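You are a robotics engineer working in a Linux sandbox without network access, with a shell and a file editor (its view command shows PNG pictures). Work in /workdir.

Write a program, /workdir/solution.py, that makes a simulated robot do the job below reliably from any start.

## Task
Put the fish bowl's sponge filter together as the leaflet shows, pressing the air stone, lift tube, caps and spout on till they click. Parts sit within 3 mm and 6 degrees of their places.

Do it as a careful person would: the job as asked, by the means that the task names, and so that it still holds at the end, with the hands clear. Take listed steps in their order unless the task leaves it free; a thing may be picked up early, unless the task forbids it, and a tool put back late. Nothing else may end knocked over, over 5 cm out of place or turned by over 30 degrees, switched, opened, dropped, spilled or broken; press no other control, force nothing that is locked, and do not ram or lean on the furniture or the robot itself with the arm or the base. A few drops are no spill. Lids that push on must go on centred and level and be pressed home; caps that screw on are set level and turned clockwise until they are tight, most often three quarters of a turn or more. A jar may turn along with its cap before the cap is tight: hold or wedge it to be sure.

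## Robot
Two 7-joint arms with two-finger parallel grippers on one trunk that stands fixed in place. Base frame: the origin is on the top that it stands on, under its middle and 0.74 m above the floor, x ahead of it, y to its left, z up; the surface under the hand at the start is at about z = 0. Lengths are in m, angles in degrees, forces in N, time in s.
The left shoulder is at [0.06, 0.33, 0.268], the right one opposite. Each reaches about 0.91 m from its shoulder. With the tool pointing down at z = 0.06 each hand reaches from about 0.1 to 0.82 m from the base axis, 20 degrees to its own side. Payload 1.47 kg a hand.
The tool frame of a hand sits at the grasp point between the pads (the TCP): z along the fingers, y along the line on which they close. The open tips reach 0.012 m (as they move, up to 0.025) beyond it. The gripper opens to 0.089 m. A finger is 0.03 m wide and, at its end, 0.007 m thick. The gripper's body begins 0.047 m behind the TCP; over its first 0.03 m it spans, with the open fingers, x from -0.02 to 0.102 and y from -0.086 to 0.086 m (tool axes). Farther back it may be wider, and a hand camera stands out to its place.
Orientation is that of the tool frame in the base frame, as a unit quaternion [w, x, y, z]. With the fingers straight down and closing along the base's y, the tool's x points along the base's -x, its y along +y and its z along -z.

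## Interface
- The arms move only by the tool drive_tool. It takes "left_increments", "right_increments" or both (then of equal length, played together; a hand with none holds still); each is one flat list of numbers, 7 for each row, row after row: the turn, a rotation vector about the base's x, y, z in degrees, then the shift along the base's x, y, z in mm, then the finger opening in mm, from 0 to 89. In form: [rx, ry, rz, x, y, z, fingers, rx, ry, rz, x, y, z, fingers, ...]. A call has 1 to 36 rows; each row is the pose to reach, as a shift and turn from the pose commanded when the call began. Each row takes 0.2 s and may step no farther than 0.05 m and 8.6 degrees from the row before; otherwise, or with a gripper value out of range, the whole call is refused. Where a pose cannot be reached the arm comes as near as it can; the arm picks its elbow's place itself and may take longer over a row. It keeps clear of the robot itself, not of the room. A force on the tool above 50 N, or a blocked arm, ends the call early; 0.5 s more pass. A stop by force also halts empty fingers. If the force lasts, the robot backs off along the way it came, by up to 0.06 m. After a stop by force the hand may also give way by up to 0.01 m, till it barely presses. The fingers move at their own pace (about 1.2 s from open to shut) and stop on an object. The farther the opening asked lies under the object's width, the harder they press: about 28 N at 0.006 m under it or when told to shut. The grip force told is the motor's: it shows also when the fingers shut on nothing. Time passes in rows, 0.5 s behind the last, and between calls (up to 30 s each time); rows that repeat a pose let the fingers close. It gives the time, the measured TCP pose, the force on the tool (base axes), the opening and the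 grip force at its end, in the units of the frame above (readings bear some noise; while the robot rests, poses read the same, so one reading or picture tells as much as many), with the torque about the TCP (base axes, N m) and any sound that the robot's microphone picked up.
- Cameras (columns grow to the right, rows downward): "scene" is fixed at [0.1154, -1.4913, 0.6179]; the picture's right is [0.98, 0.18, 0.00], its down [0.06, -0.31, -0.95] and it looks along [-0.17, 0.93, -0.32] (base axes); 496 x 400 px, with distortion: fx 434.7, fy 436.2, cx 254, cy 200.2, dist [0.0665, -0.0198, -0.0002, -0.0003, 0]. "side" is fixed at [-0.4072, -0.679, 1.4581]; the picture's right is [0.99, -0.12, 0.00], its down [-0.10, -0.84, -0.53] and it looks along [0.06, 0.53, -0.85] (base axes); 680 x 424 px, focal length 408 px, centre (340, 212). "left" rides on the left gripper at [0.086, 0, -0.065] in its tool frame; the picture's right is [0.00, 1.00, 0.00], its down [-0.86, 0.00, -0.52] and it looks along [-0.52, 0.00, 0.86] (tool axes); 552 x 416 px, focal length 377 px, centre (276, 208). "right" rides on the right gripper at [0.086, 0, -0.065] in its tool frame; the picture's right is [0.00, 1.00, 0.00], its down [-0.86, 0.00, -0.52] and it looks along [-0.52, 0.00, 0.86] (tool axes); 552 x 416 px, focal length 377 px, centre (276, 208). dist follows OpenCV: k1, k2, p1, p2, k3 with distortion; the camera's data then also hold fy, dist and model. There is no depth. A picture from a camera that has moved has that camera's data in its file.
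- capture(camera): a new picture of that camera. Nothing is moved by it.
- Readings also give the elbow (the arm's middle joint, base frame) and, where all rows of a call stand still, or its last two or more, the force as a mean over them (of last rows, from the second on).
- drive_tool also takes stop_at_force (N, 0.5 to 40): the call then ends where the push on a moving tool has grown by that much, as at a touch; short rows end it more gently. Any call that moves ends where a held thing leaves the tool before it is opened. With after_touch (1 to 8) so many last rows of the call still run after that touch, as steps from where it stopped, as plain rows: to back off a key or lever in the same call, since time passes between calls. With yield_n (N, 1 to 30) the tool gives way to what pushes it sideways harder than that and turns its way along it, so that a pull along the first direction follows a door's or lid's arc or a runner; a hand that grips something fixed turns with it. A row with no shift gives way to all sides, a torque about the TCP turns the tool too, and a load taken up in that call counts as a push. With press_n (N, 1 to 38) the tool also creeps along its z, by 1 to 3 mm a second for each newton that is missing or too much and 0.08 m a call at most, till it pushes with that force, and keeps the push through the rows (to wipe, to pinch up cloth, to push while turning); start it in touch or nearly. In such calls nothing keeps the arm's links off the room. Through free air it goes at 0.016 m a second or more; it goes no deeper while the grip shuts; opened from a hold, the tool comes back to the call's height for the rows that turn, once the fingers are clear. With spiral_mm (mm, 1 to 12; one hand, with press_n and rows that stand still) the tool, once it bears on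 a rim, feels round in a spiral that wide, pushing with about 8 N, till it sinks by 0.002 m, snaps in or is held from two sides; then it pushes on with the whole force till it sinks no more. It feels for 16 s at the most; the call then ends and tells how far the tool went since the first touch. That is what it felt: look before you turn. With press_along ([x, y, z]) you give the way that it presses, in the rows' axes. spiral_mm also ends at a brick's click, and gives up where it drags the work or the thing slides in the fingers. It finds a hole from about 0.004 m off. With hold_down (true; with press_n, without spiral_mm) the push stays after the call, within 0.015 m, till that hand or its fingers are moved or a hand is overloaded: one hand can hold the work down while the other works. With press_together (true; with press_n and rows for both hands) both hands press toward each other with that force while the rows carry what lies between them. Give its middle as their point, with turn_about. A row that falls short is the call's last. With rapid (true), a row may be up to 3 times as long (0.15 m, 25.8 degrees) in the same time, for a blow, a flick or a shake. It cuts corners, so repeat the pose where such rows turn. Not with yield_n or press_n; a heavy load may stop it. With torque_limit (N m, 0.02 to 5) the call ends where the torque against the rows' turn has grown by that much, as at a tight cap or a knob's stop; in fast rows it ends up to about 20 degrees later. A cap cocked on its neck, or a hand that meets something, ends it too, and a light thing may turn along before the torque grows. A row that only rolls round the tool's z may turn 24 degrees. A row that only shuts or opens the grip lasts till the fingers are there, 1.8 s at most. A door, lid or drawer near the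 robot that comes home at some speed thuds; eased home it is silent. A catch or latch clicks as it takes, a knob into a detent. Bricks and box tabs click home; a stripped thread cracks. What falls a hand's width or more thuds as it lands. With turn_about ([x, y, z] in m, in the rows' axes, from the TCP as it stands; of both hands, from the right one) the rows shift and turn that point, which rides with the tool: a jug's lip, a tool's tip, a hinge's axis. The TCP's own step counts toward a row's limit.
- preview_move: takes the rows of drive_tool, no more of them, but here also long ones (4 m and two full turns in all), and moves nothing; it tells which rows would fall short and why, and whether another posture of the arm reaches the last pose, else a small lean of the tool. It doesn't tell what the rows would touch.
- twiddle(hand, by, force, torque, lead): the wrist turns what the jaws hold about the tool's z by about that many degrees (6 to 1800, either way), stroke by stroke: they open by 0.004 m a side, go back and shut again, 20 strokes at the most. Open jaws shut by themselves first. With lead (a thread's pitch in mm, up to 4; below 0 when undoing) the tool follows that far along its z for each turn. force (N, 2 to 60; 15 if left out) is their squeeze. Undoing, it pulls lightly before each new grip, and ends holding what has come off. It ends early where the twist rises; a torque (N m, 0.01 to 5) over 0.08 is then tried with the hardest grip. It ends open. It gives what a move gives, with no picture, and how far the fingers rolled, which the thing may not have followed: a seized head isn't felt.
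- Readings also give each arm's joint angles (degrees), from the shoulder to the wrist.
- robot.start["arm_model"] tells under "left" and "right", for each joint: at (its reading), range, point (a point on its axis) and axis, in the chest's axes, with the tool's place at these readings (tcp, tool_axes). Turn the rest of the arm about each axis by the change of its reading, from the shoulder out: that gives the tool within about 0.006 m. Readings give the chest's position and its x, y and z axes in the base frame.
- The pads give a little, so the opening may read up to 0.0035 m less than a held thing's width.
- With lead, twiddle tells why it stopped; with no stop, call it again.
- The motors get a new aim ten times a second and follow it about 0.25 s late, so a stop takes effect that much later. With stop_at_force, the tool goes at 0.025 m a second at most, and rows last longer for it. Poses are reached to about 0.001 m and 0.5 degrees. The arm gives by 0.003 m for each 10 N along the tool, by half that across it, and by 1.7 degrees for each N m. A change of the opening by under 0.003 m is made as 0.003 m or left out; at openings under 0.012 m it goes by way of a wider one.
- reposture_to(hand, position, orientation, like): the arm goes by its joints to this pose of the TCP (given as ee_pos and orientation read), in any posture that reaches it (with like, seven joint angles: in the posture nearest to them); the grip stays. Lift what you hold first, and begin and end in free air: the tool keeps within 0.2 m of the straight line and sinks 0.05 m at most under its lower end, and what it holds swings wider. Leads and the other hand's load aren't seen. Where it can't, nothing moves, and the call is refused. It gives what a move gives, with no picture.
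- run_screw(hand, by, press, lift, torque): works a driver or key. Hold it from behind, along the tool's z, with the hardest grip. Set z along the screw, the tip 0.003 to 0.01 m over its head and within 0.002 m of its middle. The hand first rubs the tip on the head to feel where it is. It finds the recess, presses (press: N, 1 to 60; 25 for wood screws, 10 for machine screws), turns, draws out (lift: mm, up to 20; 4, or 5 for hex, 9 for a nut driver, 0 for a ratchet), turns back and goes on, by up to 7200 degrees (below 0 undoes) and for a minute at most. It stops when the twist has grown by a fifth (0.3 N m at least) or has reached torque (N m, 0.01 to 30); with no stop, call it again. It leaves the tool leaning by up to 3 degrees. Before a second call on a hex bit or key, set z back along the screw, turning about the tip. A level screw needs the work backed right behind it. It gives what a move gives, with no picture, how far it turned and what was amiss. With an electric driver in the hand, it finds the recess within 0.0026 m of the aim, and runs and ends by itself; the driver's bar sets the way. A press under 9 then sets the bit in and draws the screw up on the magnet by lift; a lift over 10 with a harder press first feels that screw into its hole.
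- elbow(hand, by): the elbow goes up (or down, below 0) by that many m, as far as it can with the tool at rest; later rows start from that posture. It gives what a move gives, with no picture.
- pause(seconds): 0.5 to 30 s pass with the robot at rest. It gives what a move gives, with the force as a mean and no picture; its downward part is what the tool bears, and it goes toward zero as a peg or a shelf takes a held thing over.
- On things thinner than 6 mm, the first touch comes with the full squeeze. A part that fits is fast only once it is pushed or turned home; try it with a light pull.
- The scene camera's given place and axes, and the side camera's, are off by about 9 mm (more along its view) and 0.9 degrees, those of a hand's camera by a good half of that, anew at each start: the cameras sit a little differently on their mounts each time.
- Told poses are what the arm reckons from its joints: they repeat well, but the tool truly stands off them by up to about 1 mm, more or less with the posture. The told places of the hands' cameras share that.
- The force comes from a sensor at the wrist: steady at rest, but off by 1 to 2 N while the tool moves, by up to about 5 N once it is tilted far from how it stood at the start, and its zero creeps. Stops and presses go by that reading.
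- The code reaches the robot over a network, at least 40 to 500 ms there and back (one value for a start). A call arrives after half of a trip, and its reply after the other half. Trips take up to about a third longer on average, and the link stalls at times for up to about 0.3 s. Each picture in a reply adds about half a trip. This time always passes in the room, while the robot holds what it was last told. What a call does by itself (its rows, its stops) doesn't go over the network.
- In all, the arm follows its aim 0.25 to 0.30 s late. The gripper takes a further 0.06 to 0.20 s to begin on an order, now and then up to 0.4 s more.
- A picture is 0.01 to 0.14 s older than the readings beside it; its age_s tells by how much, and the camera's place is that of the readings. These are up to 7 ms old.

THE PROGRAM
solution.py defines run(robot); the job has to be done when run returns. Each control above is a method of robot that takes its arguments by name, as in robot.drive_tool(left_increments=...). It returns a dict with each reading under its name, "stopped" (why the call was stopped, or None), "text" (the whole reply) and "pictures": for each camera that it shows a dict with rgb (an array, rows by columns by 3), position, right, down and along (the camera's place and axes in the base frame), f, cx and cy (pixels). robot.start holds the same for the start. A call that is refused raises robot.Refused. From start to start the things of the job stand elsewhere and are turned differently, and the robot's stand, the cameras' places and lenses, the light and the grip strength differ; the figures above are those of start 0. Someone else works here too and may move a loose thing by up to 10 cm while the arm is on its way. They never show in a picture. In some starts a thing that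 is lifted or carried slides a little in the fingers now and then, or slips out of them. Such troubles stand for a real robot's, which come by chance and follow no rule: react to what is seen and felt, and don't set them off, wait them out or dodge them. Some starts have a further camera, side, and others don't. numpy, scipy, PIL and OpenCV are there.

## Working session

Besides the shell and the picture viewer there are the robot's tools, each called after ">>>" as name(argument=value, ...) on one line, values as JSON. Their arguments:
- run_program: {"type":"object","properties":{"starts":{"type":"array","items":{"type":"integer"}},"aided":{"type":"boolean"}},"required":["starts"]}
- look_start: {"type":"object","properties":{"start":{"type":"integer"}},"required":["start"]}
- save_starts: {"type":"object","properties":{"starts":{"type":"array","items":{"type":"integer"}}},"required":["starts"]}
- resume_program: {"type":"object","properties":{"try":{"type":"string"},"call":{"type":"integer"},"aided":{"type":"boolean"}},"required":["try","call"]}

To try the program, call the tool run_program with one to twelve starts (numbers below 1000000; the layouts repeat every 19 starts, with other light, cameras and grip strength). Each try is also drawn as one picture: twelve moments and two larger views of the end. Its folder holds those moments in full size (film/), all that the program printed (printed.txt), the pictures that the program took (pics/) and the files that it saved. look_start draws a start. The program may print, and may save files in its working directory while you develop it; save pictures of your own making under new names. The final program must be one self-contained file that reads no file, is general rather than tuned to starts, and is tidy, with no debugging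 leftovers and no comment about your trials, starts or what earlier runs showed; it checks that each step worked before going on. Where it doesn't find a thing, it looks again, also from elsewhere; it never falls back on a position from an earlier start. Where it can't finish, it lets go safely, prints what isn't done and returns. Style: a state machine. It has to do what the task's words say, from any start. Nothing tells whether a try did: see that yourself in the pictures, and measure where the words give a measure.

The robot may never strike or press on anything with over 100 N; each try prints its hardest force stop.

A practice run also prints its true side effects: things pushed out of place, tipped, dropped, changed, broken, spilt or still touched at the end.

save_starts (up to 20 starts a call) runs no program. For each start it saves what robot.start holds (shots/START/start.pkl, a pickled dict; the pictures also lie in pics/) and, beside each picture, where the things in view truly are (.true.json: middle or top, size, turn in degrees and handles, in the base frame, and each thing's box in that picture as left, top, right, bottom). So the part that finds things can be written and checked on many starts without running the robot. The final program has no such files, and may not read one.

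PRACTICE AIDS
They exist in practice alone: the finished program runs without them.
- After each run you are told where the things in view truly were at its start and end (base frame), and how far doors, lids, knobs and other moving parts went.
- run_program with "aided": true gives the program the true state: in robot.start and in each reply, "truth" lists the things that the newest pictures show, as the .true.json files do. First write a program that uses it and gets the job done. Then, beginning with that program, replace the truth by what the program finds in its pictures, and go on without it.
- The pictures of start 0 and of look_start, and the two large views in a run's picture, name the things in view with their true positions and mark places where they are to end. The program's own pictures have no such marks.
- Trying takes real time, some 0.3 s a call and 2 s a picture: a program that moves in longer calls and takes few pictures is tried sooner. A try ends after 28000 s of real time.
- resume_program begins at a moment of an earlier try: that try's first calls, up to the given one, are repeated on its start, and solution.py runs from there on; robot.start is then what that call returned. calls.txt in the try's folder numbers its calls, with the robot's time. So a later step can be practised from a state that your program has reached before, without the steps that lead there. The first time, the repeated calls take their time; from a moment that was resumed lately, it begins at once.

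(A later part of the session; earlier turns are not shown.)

```bash
cd /workdir; ls; ls dev src; wc -l src/*; cat dev/r1.py; cat dev/hooks.py; cat dev/build.sh; cat dev/load.py
```

```text
data
dev
pics
runs
shots
showtruth.py
solution.py
src
start0
dev:
a1.py
base0.py
build.sh
collect.py
colors.py
d1.npy
ed.py
hooks.py
load.py
m1.py
m2.py
m3.py
m4.py
measure.py
mkbench.py
mock.py
mont.py
off.py
p1.py
p2.py
p3.py
pecks.py
pk2.py
r1.py
selfc.py
short.py
showlog.py
sl.sh
sup.py
t1.py
th.py
v1.py
v2.py
v3.py
v4.py
v5.py
v6.py
views.py
zoom.py

src:
p0_geometry.py
p1_motion.py
p2_vision.py
p3_bench.py
p4_plan.py
p5_job.py
   404 src/p0_geometry.py
   367 src/p1_motion.py
   390 src/p2_vision.py
   231 src/p3_bench.py
   357 src/p4_plan.py
   691 src/p5_job.py
  2440 total
# regression of sort_out and inspect on stored runs:  r1.py sort|insp 'glob' [all]
__name__='x'; exec(open('/workdir/dev/views.py').read())
import re
NAMES={'air stone':STONE,'lift tube':LIFT,'strainer tube':STRAINER,'coarse filter sponge':COARSE,'fine filter sponge':FINE,'strainer cap':CAP,'filter spout':SPOUT}
def tmid(t): return (t.corners@t.pose.R).max(0)/2@t.pose.R.T+(t.corners@t.pose.R).min(0)/2@t.pose.R.T
def miss(th,T):
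    c=[t for t in T if NAMES.get(t['name']) is th.kind]
    if not c: return 99,None
    t=min(c,key=lambda t:norm(t['centre']-tmid(th))); return norm(t['centre']-tmid(th))/MM,t['tilt']
_appr=appraise
def appraise(t,*a): t.worth=_appr(t,*a); return t.worth
mode,pat=sys.argv[1:3]; every=len(sys.argv)>3
for run in sorted(glob.glob('/workdir/runs/'+pat)):
    run=os.path.basename(run); L=open(f'/workdir/runs/{run}/log.txt').read(); metas,_=views_of(run,None)
    def load(call,state):
        j=restore(open(f'/workdir/runs/{run}/states/{call:04d}_{state}.pk','rb').read(),types.SimpleNamespace(start=_st)); return j
    if mode=='sort':
        for m in re.finditer(r'^SURVEY  \[t \d+ call \d+ pic (\d+).*?^SORT_OUT  \[t \d+ call (\d+)',L,re.M|re.S):
            job=load(int(m[2]),'sort_out'); ns=range(int(m[1]),int(m[1])+3); job.overview=[view(run,job,n) for n in ns]; T=[t for n in ns for t in metas[n]['truth'] or []]
            t0=time.process_time(); job.bench.let_downs=[]; job.sort_out(); o=[]
            for th in job.bench.loose:
                e,tl=miss(th,T)
                if e>6 or th.worth<.55 or (th.kind in TUBES and tl): o.append('%s w%.2f e%.0f t%.0f/%s'%(th.kind.name[:6],th.worth,e,th.tilt,tl))
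            print(run,m[2],len(job.bench.loose),'/',len(job.wanted()),'%.0fs'%(time.process_time()-t0),o,flush=True)
    else:
        for m in re.finditer(r'^INSPECT  \[t \d+ call (\d+) pic (\d+).*?^[A-Z_]+  \[t \d+ call \d+ pic (\d+)',L,re.M|re.S):
            job=load(int(m[1]),'inspect'); ns=list(range(int(m[2]),int(m[3])))
            if len(ns)<2 or (mode=='tubes' and job.part.kind not in TUBES): continue
            vs=[view(run,job,n) for n in ns]; T=[t for n in ns for t in metas[n]['truth'] or []]; rest=vs[2:]
            job.look_round=lambda *a,**k: vs[:2]; job.glance_from=lambda *a,**k: [rest.pop(0)] if rest else []
            _loc=locate; W=[]
            def locate(*a,**k): r=_loc(*a,**k); W.append(r[1]); return r
            t0=time.process_time()
            try: job.inspect(); msg=''
            except Trouble as e: msg='TROUBLE'
            locate=_loc; th=job.part; e,tl=miss(th,T)
            if th.kind in TUBES: msg+=' mark %.2f %.2f'%(marking(th,vs[:2]),marking(th.flipped(),vs[:2]))
            bad=e>4 or W[0]<.6 or tl is None or (abs(tl-th.tilt)>8 and not(th.kind in SPONGES and abs(180-tl-th.tilt)<8))
            if bad or every: print(run,m[1],th.kind.name,'w%.2f e%.1f t%.0f/%s'%(W[0],e,th.tilt,tl),msg,'%.1fs'%(time.process_time()-t0),flush=True)


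# ================= DEV HOOKS
import os, time, pickle, traceback
_LOG=None; _VIEWS=[]; _N=[0]; _JOB=[None]; _DEPTH=[0]; _TRUTH={}
def dbg(*a):
    print(*a,file=_LOG,flush=True)
def _r(v,k=1): return np.round(np.asarray(v,float),k).tolist()
_look=Hand.look
def look(self):
    v=_look(self); v.number=_N[0]; pickle.dump(dict(n=v.number,hand=self.name,width=self.width,truth=_TRUTH.get('now'),calls=_CALLS[0],state=_JOB[0].state),open('views.pk','ab')); _N[0]+=1; _VIEWS.append(v); return v
Hand.look=look
_call=Rig.call; _CALLS=[0]
DROPS=[]; _RNG=[None]
def call(self,control,**a):
    job=_JOB[0]; h=job.hand; key=h.name+'_increments'; dropped=False
    if control=='drive_tool' and job.state in('align','set_down') and h.load and h.load.kind.name.split()[0] in DROPS and len(a)==1 and len(a.get(key,[]))>7*9:
        DROPS.remove(h.load.kind.name.split()[0]); rows=np.reshape(a[key],(-1,7)); k=int(_RNG[0].uniform(.1,1)*len(rows))
        rows=np.vstack([rows[:k+1]]+[rows[k:k+1]]*4); rows[k-1:,6]+=26; a={key:rows.ravel().tolist()}; dropped=True
    o=_call(self,control,**a); _CALLS[0]+=1
    if dropped: o=dict(o,stopped='practice drop'); dbg('      PRACTICE DROP at',_r(h.pose.p/MM,0))
    if control=='capture' and o.get('truth'): _TRUTH['now']=o['truth']
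    if control=='drive_tool':
        h=job.hand; opts={k:v for k,v in a.items() if 'increments' not in k}
        extra=[l for l in o['text'].split('\n') if l and not l.startswith(('time','left_','right_','chest','left j','right j','truth'))]
        if job.state in ('thread','press','true_up','push','twist') or extra or opts or (job.state=='pick' and len(a[h.name+'_increments'])==21):
            rows=a[h.name+'_increments']
            dbg('      #%d n%d d%s'%(_CALLS[0],len(rows)//7,_r(rows[-4:-1])),opts or '','p',_r(h.pose.p/MM),'F',_r(h.force),'w%.1f g%.1f'%(h.width/MM,h.reading('grasp_force')),('tip '+str(_r(h.pose@h.load.pose.p/MM))) if h.load and job.state in('thread','press') else '',o.get('heard') or '',' '.join(extra).replace('the force on the tool changed by as much as was asked; the commanded pose now lies on the row\'s line, as far along as the','FORCE')[:150])
    if control=='preview_move' and 'fall short' in o['text']: dbg('      preview',o['text'][o['text'].find('('):][:140])
    if control=='reposture_to': dbg('      reposture')
    return o
Rig.call=call
_fit=fit
def fit(things,views,*a,**k):
    p0=things[0].pose; m0=things[0].middle; s=_fit(things,views,*a,**k); fr=k.get('frame',np.eye(3))
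    if not _DEPTH[0]: dbg('    fit',things[0].kind.name,len(things),'v',[v.number for v in views],'sup %.2f'%s,'d',_r(fr.T@(things[0].middle-m0)/MM),'r',_r(fr.T@turn_vector(things[0].pose.R@p0.R.T)))
    return s
_locate=locate
def locate(*a,**k):
    _DEPTH[0]+=1
    try: t,w=_locate(*a,**k)
    finally: _DEPTH[0]-=1
    if _JOB[0].state=='inspect': dbg('    locate',t.kind.name,_r(t.middle/MM),'tilt %.0f worth %.2f'%(t.tilt,w))
    return t,w
_hollow=hollowness
def hollowness(*a):
    h=_hollow(*a); dbg('    hollow',h and round(h,2)); return h
_overlap=Patch.overlap
def overlap(self,t):
    o=_overlap(self,t)
    if not _DEPTH[0]: dbg('      overlap %s %.2f'%(t.kind.name,o))
    return o
Patch.overlap=overlap
def _draw(job,state):
    for v in _VIEWS:
        im=np.clip(v.image*(v.hand.tint if v.hand.tint is not None else 1),0,255).astype(np.uint8)[...,::-1].copy(); b=job.bench
        things=[t for t in b.loose+b.assembly+[b.board]+b.leaflets[:1] if t is not None]
        if job.part is not None and job.part not in things: things.append(job.part)
        things+=v.carried
        for t in things:
            if v.shows(v.project(t.corners)).any() or t.kind in(BOARD,LEAFLET):
                for p in v.project(v.outline(t,[o for o in things if o is not t and o.kind is not BOARD])[0]): cv2.circle(im,(int(p[0]*16),int(p[1]*16)),10,(0,0,255),-1,cv2.LINE_AA,4)
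        cv2.putText(im,'%d %s'%(v.number,state),(4,16),0,.6,(0,255,255),2); cv2.imwrite('ov/%03d.jpg'%v.number,im,[cv2.IMWRITE_JPEG_QUALITY,92])
    _VIEWS.clear()
import io, zlib, base64
class _P(pickle.Pickler):
    def persistent_id(s,o):
        if isinstance(o,View): return 'None'
        if isinstance(o,Rig): return 'RIG'
        if isinstance(o,(type,Kind)):
            for k,v in list(globals().items()):
                if v is o and (isinstance(o,Kind) or o.__module__==__name__): return k
class _U(pickle.Unpickler):
    def persistent_load(s,k): return None if k=='None' else s.rig if k=='RIG' else globals()[k]
def _snap(job):
    if job.bench.ground is not None: job.bench.ground.charts={}
    b=io.BytesIO(); _P(b).dump(dict(job.__dict__,overview=[],_n=_N[0],_c=_CALLS[0],_sounds=job.rig.sounds,_readings={k:v for k,v in job.rig.readings.items() if k not in('pictures','truth','text')})); return zlib.compress(b.getvalue())
def restore(blob,robot):
    job=Job.__new__(Job); rig=Rig.__new__(Rig); rig.robot=robot; u=_U(io.BytesIO(zlib.decompress(blob))); u.rig=rig; job.__dict__.update(u.load())
    rig.sounds=job._sounds; rig.readings=job._readings; _N[0]=job._n; _CALLS[0]=job._c; _JOB[0]=job; return job
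def _wrap(name):
    f=getattr(Job,name)
    def g(self):
        self.state=name; t0=time.process_time(); dbg('%s  [t %.0f call %d pic %d %s]'%(name.upper(),self.rig.readings['time'],_CALLS[0],_N[0],self.hand.name),self.seat.kind.name if self.seat else '')
        if name not in('choose','plan'): open('states/%04d_%s.pk'%(_CALLS[0],name),'wb').write(_snap(self))
        if name=='choose' and len(self.bench.fitted)>=STOP: return State.DONE
        try: return f(self)
        except Trouble as e: dbg('  TROUBLE',e); raise
        except Exception: dbg(traceback.format_exc()); raise
        finally:
            if name=='plan' and self.course:
                p=self.course; g=p.grasp; tl=p.goal.pose@g.held.pose.inverse()
                dbg('    plan %s %s cost %.1f g%.1f w%.0f+%.0f lean %.0f/%.0f yaw %.0f/%.0f fall %.0f held %s cpu %.1f'%(p.hand.name,'SEAT' if p.goal.seat else 'rest%s%d'%(_r(p.goal.pose.p[:2],2),angle(p.goal.pose.axis,Z)),p.cost,g.cost,g.width/MM,(g.opening-g.width)/MM,lean(g.tool),lean(tl),lean_and_yaw(g.tool.R)[1],lean_and_yaw(tl.R)[1],p.fall/MM,_r(g.held.middle/MM),time.process_time()-t0))
            if name=='sort_out': dbg('    loose',[(t.kind.name[:6],_r(t.middle[:2],2)) for t in self.bench.loose])
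            if name=='align' and self.target is not None and self.hand.load: dbg('    target',_r(self.target.p/MM),'held mid',_r(self.hand.pose@self.hand.load.middle/MM))
            if name in('align','check','inspect','set_down') and self.seat and 'now' in _TRUTH:
                key=self.seat.kind.name.split()[0]; dbg('    truth',[(_r(np.array(t['centre'])/MM,0),t['tilt'],t['yaw']) for t in _TRUTH['now'] if key in t['name'] and (key!='strainer' or 'tube' in t['name'])])
            _draw(self,name)
            pickle.dump(dict(state=name,calls=_CALLS[0],mounts=[(h.mount.p,h.mount.R,h.tint) for h in self.hands]),open('last.pkl','wb'))
    setattr(Job,name,g)
for _s in State:
    if _s is not State.DONE: _wrap(_s.name.lower())
RESUME=None
def run(robot):
    global _LOG
    _LOG=open('log.txt','w'); os.makedirs('ov',exist_ok=True); os.makedirs('states',exist_ok=True); _N[0]=_CALLS[0]=0
    _RNG[0]=np.random.default_rng(int(np.asarray(robot.start['pictures']['left']['rgb']).sum())+len(DROPS)) if 'pictures' in robot.start and robot.start['pictures'] else np.random.default_rng(1)
    if RESUME: job=restore(base64.b64decode(RESUME),robot); first=State[job.state.upper()]; job.setbacks=0
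    else: job=Job(robot); _JOB[0]=job; job.state=''; first=State.SURVEY
    job.MOST_SETBACKS=int(SETBACKS); job.run(first); dbg('END t %.0f calls %d pics %d setbacks %d cpu %.0f'%(job.rig.readings['time'],_CALLS[0],_N[0],job.setbacks,time.process_time()))
#!/bin/bash
# build.sh [setbacks [snapshot]] -> development build (env DROPS="'lift','cap'", STOP=n parts); build.sh final -> clean build
cd /workdir
if [ "$1" = final ]; then cat src/p[0-9]_*.py > solution.py; else (cat src/p[0-9]_*.py dev/hooks.py; echo "SETBACKS=${1:-25}; DROPS=[$DROPS]; STOP=${STOP:-99}"; [ -n "$2" ] && echo "RESUME='$(base64 -w0 $2)'") > solution.py; fi
python3 -c "import ast;ast.parse(open('solution.py').read())" && wc -l solution.py; python3 -m pyflakes solution.py 2>/dev/null | head
import sys,os,glob,types,pickle
os.environ.setdefault('OMP_NUM_THREADS','1')
exec(open('/workdir/solution.py').read())
_LOG=open('/dev/null','w')
_st=pickle.load(open(sorted(glob.glob('/workdir/shots/*/start.pkl'))[0],'rb'))
def snap(run,call):
    f=sorted(glob.glob(f'/workdir/runs/{run}/states/{call:04d}_*.pk'))[-1]
    return restore(open(f,'rb').read(),types.SimpleNamespace(start=_st))
```

```bash
cd /workdir; cat src/p5_job.py | head -400
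```

```text
# ---------------------------------------------------------------- the job

class State(Enum):
    SURVEY = auto()
    CALIBRATE = auto()
    SORT_OUT = auto()
    CHOOSE = auto()
    SEARCH = auto()
    INSPECT = auto()
    PLAN = auto()
    MAKE_ROOM = auto()
    NUDGE = auto()
    PICK = auto()
    SET_DOWN = auto()
    ALIGN = auto()
    THREAD = auto()
    TRUE_UP = auto()
    PRESS = auto()
    CHECK = auto()
    PUSH = auto()
    TWIST = auto()
    REVIEW = auto()
    RECOVER = auto()
    GIVE_UP = auto()
    DONE = auto()


class Hunch:
    """Where a seat may lie beside its measured place. Each try that misses makes a patch less likely."""
    OFFSETS = np.stack(np.mgrid[-20:21, -20:21], -1) * 0.0002

    def __init__(self):
        self.odds = (1 + ((self.OFFSETS / [0.0022, 0.0018]) ** 2).sum(-1)) ** -3

    def best(self):
        return self.OFFSETS.reshape(-1, 2)[cv2.GaussianBlur(self.odds, (0, 0), 2.5).argmax()]

    def missed(self, offset):
        self.odds *= 1 - 0.85 * np.exp(-(np.linalg.norm(self.OFFSETS - offset, axis=-1) / 0.00075) ** 4)


class Job:
    """The state machine: each state is the method of its name, which returns the next state."""
    MOST_SETBACKS = 40
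    MOST_STEPS = 600
    HARDEST_PUSH = 46.0

    def __init__(self, robot):
        self.rig = Rig(robot)
        self.hands = [Hand(self.rig, "right"), Hand(self.rig, "left")]
        self.hand = self.hands[1]
        self.bench = Bench(self.hands)
        self.seats = leaflet_steps()
        self.overview = []
        self.seat = self.part = self.course = self.target = self.unloaded = self.hunch = None
        self.shunned, self.flaws = [], []
        self.lay_anew = self.at_seat = self.leaflet_moved = False
        self.setbacks = self.searches = self.tries = self.pushes = self.twists = self.lays = self.clicks = 0

    def run(self, state=State.SURVEY):
        for step in itertools.count():
            if state is State.DONE:
                return
            if self.setbacks > self.MOST_SETBACKS or step > self.MOST_STEPS:
                state = State.GIVE_UP
            try:
                state = getattr(self, state.name.lower())()
            except Exception as trouble:
                print(f"{state.name.lower()}: {trouble}")
                self.setbacks += 1
                state = State.RECOVER

    # ---- helpers

    @property
    def clicked(self):
        return self.rig.clicks() > self.clicks

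    def planner(self):
        return Planner(self.bench, self.hands, self.hand, self.part, self.shunned, self.lays)

    def use(self, hand):
        """Lets one arm work; the other waits at its side."""
        if hand is not self.hand:
            self.hand.travel(self.hand.parking, self.bench.airspace())
            self.hand = hand

    def go(self, tool):
        self.hand.travel(tool, self.bench.airspace())

    def hover(self, tool):
        self.go(tool)
        self.hand.settle(tool)

    def glance(self, tools):
        """A picture from the first of the poses that the arm gets to, in a list that is empty if there is none."""
        if self.hand.load is None:
            self.hand.opening = Hand.OPEN
        for tool in tools[:3]:
            try:
                self.go(tool)
            except NoWay:
                continue
            return [self.hand.look()]
        return []

    def glance_from(self, target, bearing, slants, distances, leeway=50):
        """A picture of a place from about this bearing, in a list that is empty if there is no such view."""
        bearings = bearing + np.linspace(-leeway, leeway, 7)
        options = self.planner().viewpoints(self.hand, target, bearings, slants, distances)
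        options.sort(key=lambda option: option[0] + abs(option[1] - bearing) / 40)
        return self.glance([tool for _, _, tool in options])

    def view_pairs(self, target, distances, slants):
        """The arm that has it easier to see a place from two sides, with its first and its second poses."""
        planner, pairs = self.planner(), []
        for hand in [self.hand] + [hand for hand in self.hands if hand is not self.hand and not self.hand.load]:
            options = planner.viewpoints(hand, target, range(10 * (self.setbacks % 3), 360, 30), slants, distances)
            facing = lean_and_yaw(hand.pose.R)[1] + 180
            pairs += [(a[0] + b[0] + max(0, 110 - abs(wrap(a[1] - b[1]))) / 25 + 2.5 * (hand is not self.hand)
                       + (abs(wrap(a[1] - facing)) + abs(wrap(a[1] - b[1]))) / 600, hand, a[2], b[2])
                      for a, b in itertools.product(options, repeat=2)]
            if pairs and min(pair[0] for pair in pairs) < 2.5:
                break
        pairs.sort(key=lambda pair: pair[0])
        hand = pairs[0][1] if pairs else self.hand
        return hand, [list(dict.fromkeys(pair[k] for pair in pairs if pair[1] is hand)) for k in (2, 3)]

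    def look_round(self, target, distances=(0.19, 0.23, 0.28), slants=(31, 18)):
        """Two pictures of a place from well apart."""
        for farther in (0, 0.04, 0.08):
            hand, choices = self.view_pairs(target, np.add(distances, farther), slants)
            self.use(hand)
            views = [view for tools in choices for view in self.glance(tools)]
            if len(views) == 2:
                return views
        raise Trouble("no camera gets a view of that place")

    def wanted(self):
        return [seat.kind for seat in self.seats if seat.part is None]

    def withdraw(self, distance):
        hand = self.hand
        if not hand.move(hand.pose.shifted(distance * way_out(hand.pose)), 0.008):
            raise Trouble("the hand was stopped as it rose")

    def let_go(self):
        """Opens the fingers. Returns the part where it then is."""
        hand = self.hand
        part = Thing(hand.load.kind, hand.pose @ hand.load.pose)
        hand.fingers(self.course.grasp.width + RELEASE)
        hand.load = None
        return part

    # ---- finding things

    def survey(self):
        """Pictures of the whole workplace from high up."""
        self.use(self.hands[0])
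        self.overview = []
        for camera_y, y in ((-0.2, -0.22), (0.0, 0.02), (0.17, 0.26)):
            target = np.array([0.32 + 0.015 * (self.setbacks % 3), y, 0])
            sway = np.degrees(np.arctan2(y - camera_y, 0.46))
            self.overview += self.glance([self.hand.view_pose(target, distance, 0, 0).turned(sway * X, target)
                                          for distance in (0.46, 0.42)])
        if all(hand.calibrated for hand in self.hands):
            return State.SORT_OUT
        self.bench.find_furniture(self.overview)
        self.bench.find_foot(self.overview)
        return State.CALIBRATE

    def calibrate(self):
        """Finds how each camera really sits on its hand, from the foot and the fingers."""
        bench = self.bench
        for hand in [hand for hand in self.hands if not hand.calibrated]:
            self.use(hand)
            top = level(bench.foot.middle) + 0.033 * Z
            leeway = min(90, 45 + 15 * self.setbacks)
            views = [view for bearing in (0, 70, 150)
                     for view in self.glance_from(top, -hand.side * bearing, (31, 20), (0.21, 0.25, 0.29), leeway)]
            views += self.glance_from(top, 90 * hand.side, (20, 10), (0.3, 0.33, 0.26), leeway)
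            if len(views) < 3:
                raise Trouble("the foot can't be viewed from enough sides")
            if hand.tint is None:
                hand.tint = views[-1].board_tint(bench.board)
            foot = resting(FOOT, turn(heading(bench.foot.pose.R[:, 0]) * Z), bench.foot.middle, bench.ground)
            if fit([foot], views, [], spread_of([0.02, 0.02, 0], [0, 0, 5]), WIDE_RADII, calibrate=True) < 0.55:
                hand.mount = hand.told_mount
                raise Trouble(f"the {hand.name} camera's pictures don't agree")
            bench.foot, hand.calibrated = foot, True
            bench.face_inlet(views)
        bench.find_furniture(self.overview)
        return State.SORT_OUT

    def sort_out(self):
        """Finds the filter and the parts that are still to be fitted in the overview."""
        bench = self.bench
        bench.loose, self.part = [], None
        if bench.sorted_out:
            bench.find_leaflet(self.overview)
            bench.find_assembly(self.overview)
        bench.find_loose(self.overview, self.wanted())
        if not bench.sorted_out:
            bench.note_holders()
        bench.sorted_out = True
        return State.CHOOSE

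    def choose(self):
        """The leaflet's next step, and a part for it."""
        seat = next((seat for seat in self.seats if seat.part is None), None)
        if seat is None:
            return State.REVIEW
        if seat is not self.seat:
            self.seat, self.shunned, self.lays, self.searches = seat, [], 0, 0
        parts = [thing for thing in self.bench.loose if thing.kind is seat.kind]
        if not parts:
            return State.SEARCH
        place = seat.pose(self.bench.foot).p
        self.part = min(parts, key=lambda part: norm(part.middle - place) + 0.3 * sum(
            norm(tool.p - part.middle) < 0.05 for tool in self.shunned))
        return State.INSPECT

    def search(self):
        """Looks for a missing part from other sides and from closer by."""
        self.searches += 1
        self.part = None
        if self.searches > 3:
            return State.GIVE_UP
        bench = self.bench
        for x, y in ((0, 0), (0, -0.2), (0, 0.22), (-0.12, 0), (0.1, -0.3), (-0.1, -0.3), (0.1, 0.25)):
            place = level(bench.foot.middle) + [x, y, 0] + 0.03 * toward(120 * self.searches)
            try:
                views = self.look_round(place, (0.32, 0.36), (25, 12))
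            except Trouble:
                continue
            bench.find_loose(views, self.wanted())
            if bench.count(self.seat.kind):
                return State.CHOOSE
        return State.SURVEY

    def inspect(self):
        """Measures how the part lies and finds the end that has the socket."""
        bench, part, kind = self.bench, self.part, self.part.kind
        views = self.look_round(part.middle + 0.03 * Z * (kind in TUBES and part.tilt < 45))
        others = bench.things(but=part)
        guesses = [part] + [resting(kind, np.eye(3), part.middle, bench.ground)] * (kind not in (STONE, SPOUT))
        found, worth = locate(kind, part.middle, views, others, bench.grounds(), NEAR_RADII, guesses,
                              4 if kind in TUBES else 7)
        if worth < 0.45:
            bench.let_downs.append(part)
            raise Trouble(f"the {kind.name} is not where it was seen")
        part.pose, self.lay_anew = found.pose, False
        if kind.socket:
            if 60 < part.tilt < 120:
                for side in (-1, 1):
                    views += self.glance_from(part.middle, heading(side * part.pose.axis), (55, 43, 31),
                                              (0.17, 0.2, 0.23), 30)
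                fit([part], views[-2:], others, spread_of([0.003, 0.003, 0.001], [3, 3, 15]), NEAR_RADII)
            lower, upper = (0.2 if value is None else value
                            for value in (hollowness(part, views[-2:]), hollowness(part.flipped(), views[-2:])))
            self.lay_anew = kind is STONE and abs(lower - upper) < 0.15 and self.lays < 2
            if upper > lower + 0.15 * (kind is SPOUT):
                part.pose = part.flipped().pose
                fit([part], views[-2:], others, spread_of([0.004, 0.004, 0.001], [3, 3, 10]), NEAR_RADII)
        elif kind in TUBES:
            if marking(part.flipped(), views) > marking(part, views) + 0.3 * np.sign(part.pose.axis[2].round()):
                part.pose = part.flipped().pose
                fit([part], views, others, spread_of(0.002, 2), FINE_RADII)
        elif part.tilt > 90:
            part.pose = part.flipped().pose
        bench.follow_board(views)
        bench.settle(part)
        return State.PLAN

    def plan(self):
        self.course = self.planner().plan(self.seat, self.lay_anew)
        if self.course:
            return State.PICK
        return State.MAKE_ROOM if self.bench.is_by_leaflet(self.part) and not self.leaflet_moved else State.NUDGE

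    # ---- handling

    def stroke(self, hand, start, shift, force):
        """Comes down with shut fingers, pushes along the ground and rises. Tells how far it has pushed."""
        self.use(hand)
        self.shunned.append(start)
        hand.opening = 0.0
        self.hover(start.shifted(0.04 * Z))
        if hand.feel(start, 0.006):
            hand.feel(start.shifted(shift), 0.0, force)
        pushed = level(hand.pose.p - start.p)
        hand.move(hand.pose.shifted(-0.003 * unit(shift)))
        self.withdraw(0.05)
        return pushed

    def make_room(self):
        """Slides the leaflet back by a finger's breadth where it keeps the fingers from a part."""
        planner = Planner(self.bench, self.hands, self.hand, None, self.shunned)
        hand, start, shift = planner.leaflet_stroke(self.part)
        if hand is None:
            return State.NUDGE
        self.leaflet_moved = norm(self.stroke(hand, start, shift, 8)) > 0.012
        self.setbacks += 1
        return State.SURVEY

    def nudge(self):
        """Pushes a part that can't be gripped where it lies a little way along the ground."""
        self.setbacks += 1
        hand, start, shift = self.planner().nudge()
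        if hand is None:
            self.shunned = []
            raise Trouble(f"the fingers can't get at the {self.part.kind.name}")
        self.part.pose = self.part.pose.shifted(self.stroke(hand, start, shift, 4))
        return State.INSPECT

    def pick(self):
        """Hovers over the part, looks again, feels its way down and grips."""
        bench, part, grasp, kind = self.bench, self.part, self.course.grasp, self.part.kind
        self.use(self.course.hand)
        hand, rise = self.hand, 0.03 + kind.bite
        self.shunned.append(grasp.tool)
        hand.opening = grasp.opening
        self.go(grasp.tool.shifted(rise * way_out(grasp.tool)))
        view, others, before = hand.look(), bench.things(but=part), part.pose
        turns = 12 * (kind is SPOUT or part.tilt > 45)
        support = fit([part], [view], others, spread_of([0.004, 0.004, 0.0004], [0, 0, turns]), NEAR_RADII)
        if support < 0.3 or Patch(kind, part.middle, [view], others).overlap(part) < 0.45:
            raise Trouble(f"the {kind.name} is no longer under the hand")
        tool = part.pose @ before.inverse() @ grasp.tool
        gripped = tool @ grasp.held.pose
        if not tool.is_near(grasp.tool, 0.006, 10):
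            self.shunned.pop()
            return State.INSPECT
        out = way_out(tool)
        hand.settle(tool.shifted(rise * out))
        room = bench.grounds()[-1].gap(tool @ finger_skin(round(grasp.opening / MM)))
        sounding = room < 0.003
        touched = not hand.feel(tool.shifted(-0.004 * sounding * out), 0.012 if sounding else 0.004)
        miss = (hand.pose.p - tool.p) @ out
        if miss > 0.003:
            self.withdraw(rise - miss)
            raise Trouble(f"the fingers met something on their way round the {kind.name}")
        if touched and sounding:
            tool = tool.shifted((miss + min(room, 0.0008)) * out)
            gripped = gripped.shifted((miss + room) * out)
        hand.settle(tool)
        hand.grip(grasp.width - kind.squeeze)
        if hand.width > grasp.width + 0.003 or not (hand.is_propped if kind in SPONGES
                                                    else hand.width > grasp.width - 0.004):
            width = hand.width
            hand.fingers(grasp.opening)
            self.withdraw(rise)
            raise Trouble(f"the grip on the {kind.name} is {width / MM:.0f} mm wide")
        held = hand.pose.inverse() @ gripped
        hand.load = Thing(kind, Pose(held.p * [1, 0, 1] + grasp.held.pose.p * Y, grasp.held.pose.R))
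        bench.loose.remove(part)
        self.part, self.tries, self.hunch = None, 0, Hunch()
        self.shunned.pop()
        self.withdraw(rise)
        return State.ALIGN if self.course.goal.seat else State.SET_DOWN

    def measure_load(self, view):
        """Finds how the part sits between the fingers now; it may have slid or tipped. Tells how surely."""
        hand, others, held = self.hand, self.bench.things(), view.carried[0]
        kind, gripped, best, found = hand.load.kind, held.pose, 0.35, held.pose
        spins = 6 * (kind is SPOUT and abs(hand.load.pose.R[1, 1]) > 0.7) * np.abs(hand.load.pose.axis)
        pads = view.tool @ ((tip_reach(hand.width) - kind.bite / 2) * Z)
        guesses = [(0, 0.0003, 1, 0.0, FINE_RADII), (0, 0.0003, 1, 0.02, NEAR_RADII), (0, 0.004, 8, 0.15, WIDE_RADII[2:])]
        guesses += [(tipped, 0.004, 8, 0.2, NEAR_RADII) for tipped in (-20, 20, -45, 45)]
        for tipped, slide, pivot, doubt, radii in guesses:
            if best < (0.5 if tipped else 0.85):
                held.pose = gripped.turned(tipped * view.tool.R[:, 1], pads)
                spread = spread_of([0.003, 0.0003, slide], np.maximum([0.5, pivot, 0.5], spins))
                worth = fit([held], [view], others, spread, radii, frame=view.tool.R) - doubt
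                if worth > best:
                    best, found = worth, held.pose
        held.pose = found
        if not hand.is_propped and (kind not in SPONGES
                                    or Patch(held.kind, held.middle, [view], others).overlap(held) < 0.4):
            hand.load = None
            raise Trouble(f"the {kind.name} is no longer between the fingers")
        hand.load.pose = view.tool.inverse() @ held.pose
        return best

    def set_down(self):
        """Lays or stands the part on a free spot."""
        hand, goal = self.hand, self.course.goal
        self.go((goal.pose @ hand.load.pose.inverse()).shifted(0.06 * Z))
        self.measure_load(hand.look())
        tool = goal.pose @ hand.load.pose.inverse()
        hand.settle(tool.shifted(0.06 * Z))
        unloaded = hand.force
        hand.feel(tool.shifted(-0.004 * Z), 0.012 + self.course.fall)
        hand.relax(unloaded)
        if hand.pose.p[2] > tool.p[2] + self.course.fall + 0.006:
            self.withdraw(0.04)
            raise Trouble("something is on the spot that looked free")
        hand.settle(hand.pose.shifted(0.0005 * Z))
        self.part = self.let_go()
        self.bench.loose.append(self.part)
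```

```bash
cd /workdir; cat src/p5_job.py | tail -n +401
```

```text
        self.lays += 1
        self.setbacks += 2 * (self.lays > 5)
        self.withdraw(0.05)
        return State.INSPECT

    def measure_seat(self):
        """Measures the held part and its seat in one picture."""
        bench, seat, view = self.bench, self.seat, self.hand.look()
        self.measure_load(view)
        if not bench.refit_assembly([view]):
            raise Trouble("the filter is not where it was")
        self.target = seat.pose(bench.foot)
        if seat.kind is not SPOUT:
            held = view.carried[0].pose
            self.target.R = turn(swing(held.axis, Z)) @ held.R
        if seat.goes_on is not FOOT:
            tube = next(other.part for other in self.seats if other.kind is seat.goes_on and other.side == seat.side)
            seen = Thing(tube.kind, tube.pose)
            fit([seen], [view], bench.things(but=tube), spread_of(0.0003, [0.6, 0.6, 0]), FINE_RADII)
            self.target = self.target.shifted(level(seen.pose @ (tube.kind.length * Z) - self.target.p))

    def over_seat(self, height, aside=np.zeros(3)):
        """The tool's pose that holds the part this high over its place."""
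        return self.target.shifted(height * Z + aside) @ self.hand.load.pose.inverse()

    def way_left(self):
        """How high the held part is over its place."""
        return (self.hand.pose @ self.hand.load.pose.p)[2] - self.target.p[2]

    def back_off(self):
        self.hand.move(self.hand.pose.shifted((self.seat.depth + 0.01 - self.way_left()) * Z), 0.004)
        raise Trouble(f"the {self.seat.kind.name} does not go on")

    def align(self):
        """Holds the part over its seat till a picture shows the two in line."""
        hand, hover = self.hand, self.seat.hover
        self.target = Pose(self.seat.pose(self.bench.foot).p, self.course.goal.pose.R)
        self.go(self.over_seat(hover))
        self.at_seat, self.clicks, self.pushes = True, self.rig.clicks(), 0
        for _ in range(3):
            self.measure_seat()
            tool = self.over_seat(hover)
            if hand.pose.is_near(tool, 0.005, 4):
                break
            if not hand.pose.is_near(tool, 0.04, 12):
                raise Trouble(f"the {self.seat.kind.name} is far out of line with its seat")
            hand.settle(tool, tolerance=0.002)
        return State.THREAD

    def thread(self):
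        """Gets the part started on its seat: by light tries round the measured place, at last in a spiral."""
        hand, seat = self.hand, self.seat
        if not hand.feel(self.over_seat(seat.depth + 0.004), 0.0, 5):
            hand.move(hand.pose.shifted(0.003 * Z))
        self.unloaded = hand.force
        if not any(self.try_on() for _ in range(8 if seat.kind in SPONGES else 12)):
            if self.tries >= 2 and seat.kind not in SPONGES:
                hand.settle(self.over_seat(seat.depth + 0.003), hand.load.pose.p)
                hand.spiral(9)
                hand.relax(self.unloaded)
            if not self.is_threaded():
                self.back_off()
        return State.TRUE_UP if seat.kind is SPOUT and not self.clicked else State.PRESS

    def try_on(self):
        """Lowers the part at the likeliest spot, and lifts it again if it doesn't go on there."""
        hand, depth, soft = self.hand, self.seat.depth, self.seat.kind in SPONGES
        frame = turn(heading(hand.pose.R[:, 0]) * Z)[:, :2]
        hand.settle(self.over_seat(depth + 0.003, frame @ self.hunch.best()), hand.load.pose.p, (0.0004, 0.0004, 0.0015))
        hand.sink(self.way_left() - depth + 0.006, 0.01, 4.5 if soft else 6)
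        if soft and self.is_firm():
            hand.sink(self.way_left() - depth + 0.008, 0.01, 6)
        if self.is_threaded():
            return True
        self.hunch.missed((hand.pose @ hand.load.pose.p - self.target.p) @ frame)
        if soft:
            hand.load.pose = hand.load.pose.shifted(max(0.0, depth - 0.001 - self.way_left()) * hand.pose.R[2])
        hand.move(hand.pose.shifted(0.003 * Z), 0.002)
        return False

    def is_firm(self):
        """A sponge stops giving between the fingers once the tube is in it."""
        return self.hand.width > self.course.grasp.width - 0.005

    def is_threaded(self):
        return self.clicked or (self.way_left() < self.seat.depth - 0.0028 and self.is_firm())

    def true_up(self):
        """Turns the spout on its tube till the nozzle points away from the air inlet."""
        hand = self.hand
        hand.relax(self.unloaded)
        for _ in range(2):
            self.measure_seat()
            spout = hand.pose @ hand.load.pose
            error = wrap(heading(self.target.R[:, 0]) - heading(spout.R[:, 0]))
            if abs(error) < 1.5:
                break
            hand.move(hand.pose.turned(error * Z, spout.p))
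        return State.PRESS

    def press(self):
        """Leads the part down to its place, presses it till it clicks if it is one that does, and lets go."""
        hand, kind = self.hand, self.seat.kind
        fall = self.planner().shortfall(self.over_seat(0), self.course.grasp.width + RELEASE) * (kind in SPONGES)
        for force in (5, 10, 15) if kind in SPONGES else (5, 6, 9):
            hand.sink(self.way_left() - (fall or -0.003), 0.007, force)
            if self.way_left() < fall + 0.0035 or self.clicked:
                break
            if force == 6 and kind in TUBES:
                hand.spiral(9)
            hand.relax(self.unloaded)
        if kind.clicks and self.way_left() < 0.006 and not self.clicked:
            hand.press(self.way_left() + 0.005, self.HARDEST_PUSH, self.unloaded)
        hand.relax(self.unloaded)
        if not self.clicked and self.way_left() > (self.seat.depth - 0.009 if kind in SPONGES else 0.004):
            self.back_off()
        self.let_go()
        self.withdraw(0.03 + kind.bite)
        return State.CHECK

    def seated(self, seat, views, others):
        """The part as the views show it on its seat; None if it isn't there."""
        home = seat.pose(self.bench.foot)
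        spread = spread_of([0.0005, 0.0005, 0.003], [2, 2, 8 * (seat.kind is SPOUT)])
        best, found = 0.23, None
        for high in np.arange(0, seat.depth + 0.004, 0.008):
            part = Thing(seat.kind, home.shifted(high * Z))
            support = fit([part], views, others, spread, COARSE_RADII)
            worth = support * (0.2 + 0.8 * Patch(seat.kind, part.middle, views, others).overlap(part)) - 0.1 * (high > 0)
            if worth > best:
                best, found = worth, part
            if best > 0.6:
                break
        return found

    def errors(self, part):
        """How far a part stands above its place, and by how much a spout has to be turned."""
        home = self.seat.pose(self.bench.foot)
        askew = wrap(heading(home.R[:, 0]) - heading(part.pose.R[:, 0])) * (part.kind is SPOUT)
        return part.pose.p[2] - home.p[2], askew

    def check(self):
        """Looks whether the part sits in its place: from where the hand is and, in doubt, from round it."""
        bench, seat = self.bench, self.seat
        self.at_seat = False
        bench.pending = [Thing(seat.kind, seat.pose(bench.foot).shifted(seat.depth * Z))]
        for closer in (False, True):
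            middle = seat.pose(bench.foot) @ seat.kind.middle
            views = self.look_round(middle, slants=(45, 31)) if closer else [self.hand.look()]
            bench.refit_assembly(views, [Thing(seat.kind, seat.pose(bench.foot))])
            part = self.part = self.seated(seat, views, bench.things())
            if part and np.less(np.abs(self.errors(part)), (0.002, 3)).all():
                break
        if part is None:
            raise Trouble(f"the {seat.kind.name} is not in its place")
        high, askew = self.errors(part)
        unpressed = high > 0.0025 or (seat.kind.clicks and not self.clicked)
        if unpressed and self.pushes < 2:
            return State.PUSH
        if high > 0.004 and not self.clicked and self.lays < 4:
            self.lays += 1
            bench.loose.append(part)
            return State.PLAN
        if abs(askew) > 3 and self.twists < 4:
            return State.TWIST
        if unpressed or abs(askew) > 6:
            self.flaws.append(f"the {seat.kind.name} may not sit right")
        part.pose = seat.pose(bench.foot)
        seat.part, self.part, bench.pending = part, None, []
        bench.fitted.append(part)
        print(f"{seat.kind.name} fitted")
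        return State.CHOOSE

    def push(self):
        """Pushes a part that stands on its seat home with the finger tips."""
        hand, kind, high = self.hand, self.seat.kind, self.errors(self.part)[0]
        self.pushes, self.at_seat = self.pushes + 1, True
        opening = 0.02 if kind in SPONGES else 0.0
        top = self.seat.pose(self.bench.foot) @ (kind.length * Z)
        planner = self.planner()
        tools = [Pose(top + (tip_reach(opening) - 0.001) * Z, tool_axes(yaw)) for yaw in range(0, 360, 15)]
        tool = min(tools, key=lambda tool: planner.shortfall(tool.shifted(0.002 * Z), opening) / 0.001
                   + planner.crowding(tool.shifted(0.002 * Z), opening) + planner.effort(hand, tool))
        hand.opening = opening
        self.hover(tool.shifted((high + 0.02) * Z))
        unloaded = hand.force
        hand.feel(tool.shifted(-0.002 * Z), high + 0.008)
        beyond, most = (0.004, self.HARDEST_PUSH) if kind.clicks else (0.001, 12)
        hand.press(hand.pose.p[2] - tool.p[2] + beyond, most, unloaded)
        hand.relax(unloaded)
        self.withdraw(0.045)
        hand.fingers(0.05)
        return State.CHECK

    def twist(self):
        """Takes the spout again where it sits and turns its nozzle straight."""
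        self.twists, self.at_seat = self.twists + 1, True
        self.use(self.course.hand)
        hand, grasp, askew = self.hand, self.course.grasp, self.errors(self.part)[1]
        home = self.seat.pose(self.bench.foot)
        tool = home.turned(-askew * Z, home.p) @ grasp.held.pose.inverse()
        hand.opening = grasp.width + RELEASE
        self.hover(tool.shifted(0.04 * Z))
        if hand.feel(tool, 0.004):
            hand.settle(tool)
            hand.fingers(grasp.width - SPOUT.squeeze)
            hand.drive([hand.pose.turned(share * askew * Z, home.p) for share in np.linspace(0, 1.2, 12)])
            hand.fingers(grasp.width + RELEASE)
        self.withdraw(0.05)
        return State.CHECK

    # ---- ending

    def review(self):
        """Looks at the finished filter's top parts, which sit right only if all under them do."""
        bench = self.bench
        doubtful = [seat for seat in self.seats if seat.kind in (CAP, SPOUT)]
        for distances, slants in (((0.24, 0.28), (50, 40, 31)), ((0.2, 0.24), (31, 18))):
            if doubtful:
                views = self.look_round(bench.foot.pose @ (0.08 * Z), distances, slants)
                bench.find_assembly(views)
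                doubtful = [seat for seat in doubtful if not self.seated(seat, views, bench.things(but=seat.part))]
        for seat in doubtful:
            bench.fitted.remove(seat.part)
            seat.part = None
        if doubtful:
            raise Trouble(f"the {doubtful[0].kind.name} is no longer in its place")
        self.go(self.hand.parking)
        print("; ".join(self.flaws) or "the filter is put together")
        return State.DONE

    def replan(self, goals, limit):
        """A new plan for the part as it is held now. Tells whether there is one."""
        hand = self.hand
        grasp = replace(self.course.grasp, held=Thing(hand.load.kind, hand.load.pose))
        course = self.planner().placing(hand, grasp, goals, limit)
        if course.hand:
            self.course = course
        return course.hand is not None

    def plan_to_put_away(self):
        if not self.replan(self.planner().rest_goals(self.hand.load.kind, inverted=True), 30):
            raise Trouble(f"there is no room to put the {self.hand.load.kind.name} down")

    def recover(self):
        """After a setback: tries again with the part in the hand, puts it down, or looks at everything anew."""
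        hand, bench = self.hand, self.bench
        self.part = None
        if hand.load and self.at_seat and self.clicked:
            self.let_go()
        if hand.load is None:
            if self.at_seat:
                hand.move(hand.pose.shifted(0.04 * way_out(hand.pose)), 0.008)
            return State.CHECK if self.at_seat else State.SURVEY
        self.tries += 1 if self.measure_load(hand.look()) > 0.4 else 2
        if self.course.goal.seat and self.tries < 4:
            if not bench.refit_assembly([hand.look()]):
                bench.find_assembly(self.look_round(bench.foot.middle, (0.3, 0.34)))
            if self.replan(self.planner().seat_goals(self.seat), 10):
                return State.ALIGN
        self.at_seat = False
        self.plan_to_put_away()
        return State.SET_DOWN

    def give_up(self):
        """Puts down what the hand holds, clears the work and tells what is left to do."""
        hand = self.hand

        def put_away():
            self.plan_to_put_away()
            self.set_down()

        def lower_here():
            hand.sink(hand.pose.p[2], 0.0, 3)
            self.let_go()
            self.withdraw(0.06)

        for step in (put_away, lower_here, None):
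            try:
                if step is None:
                    self.go(hand.parking)
                elif hand.load is not None:
                    step()
            except Exception as trouble:
                print(trouble)
        print("not done:", ", ".join(kind.name for kind in self.wanted()) or "the last check")
        return State.DONE


def run(robot):
    Job(robot).run()
```

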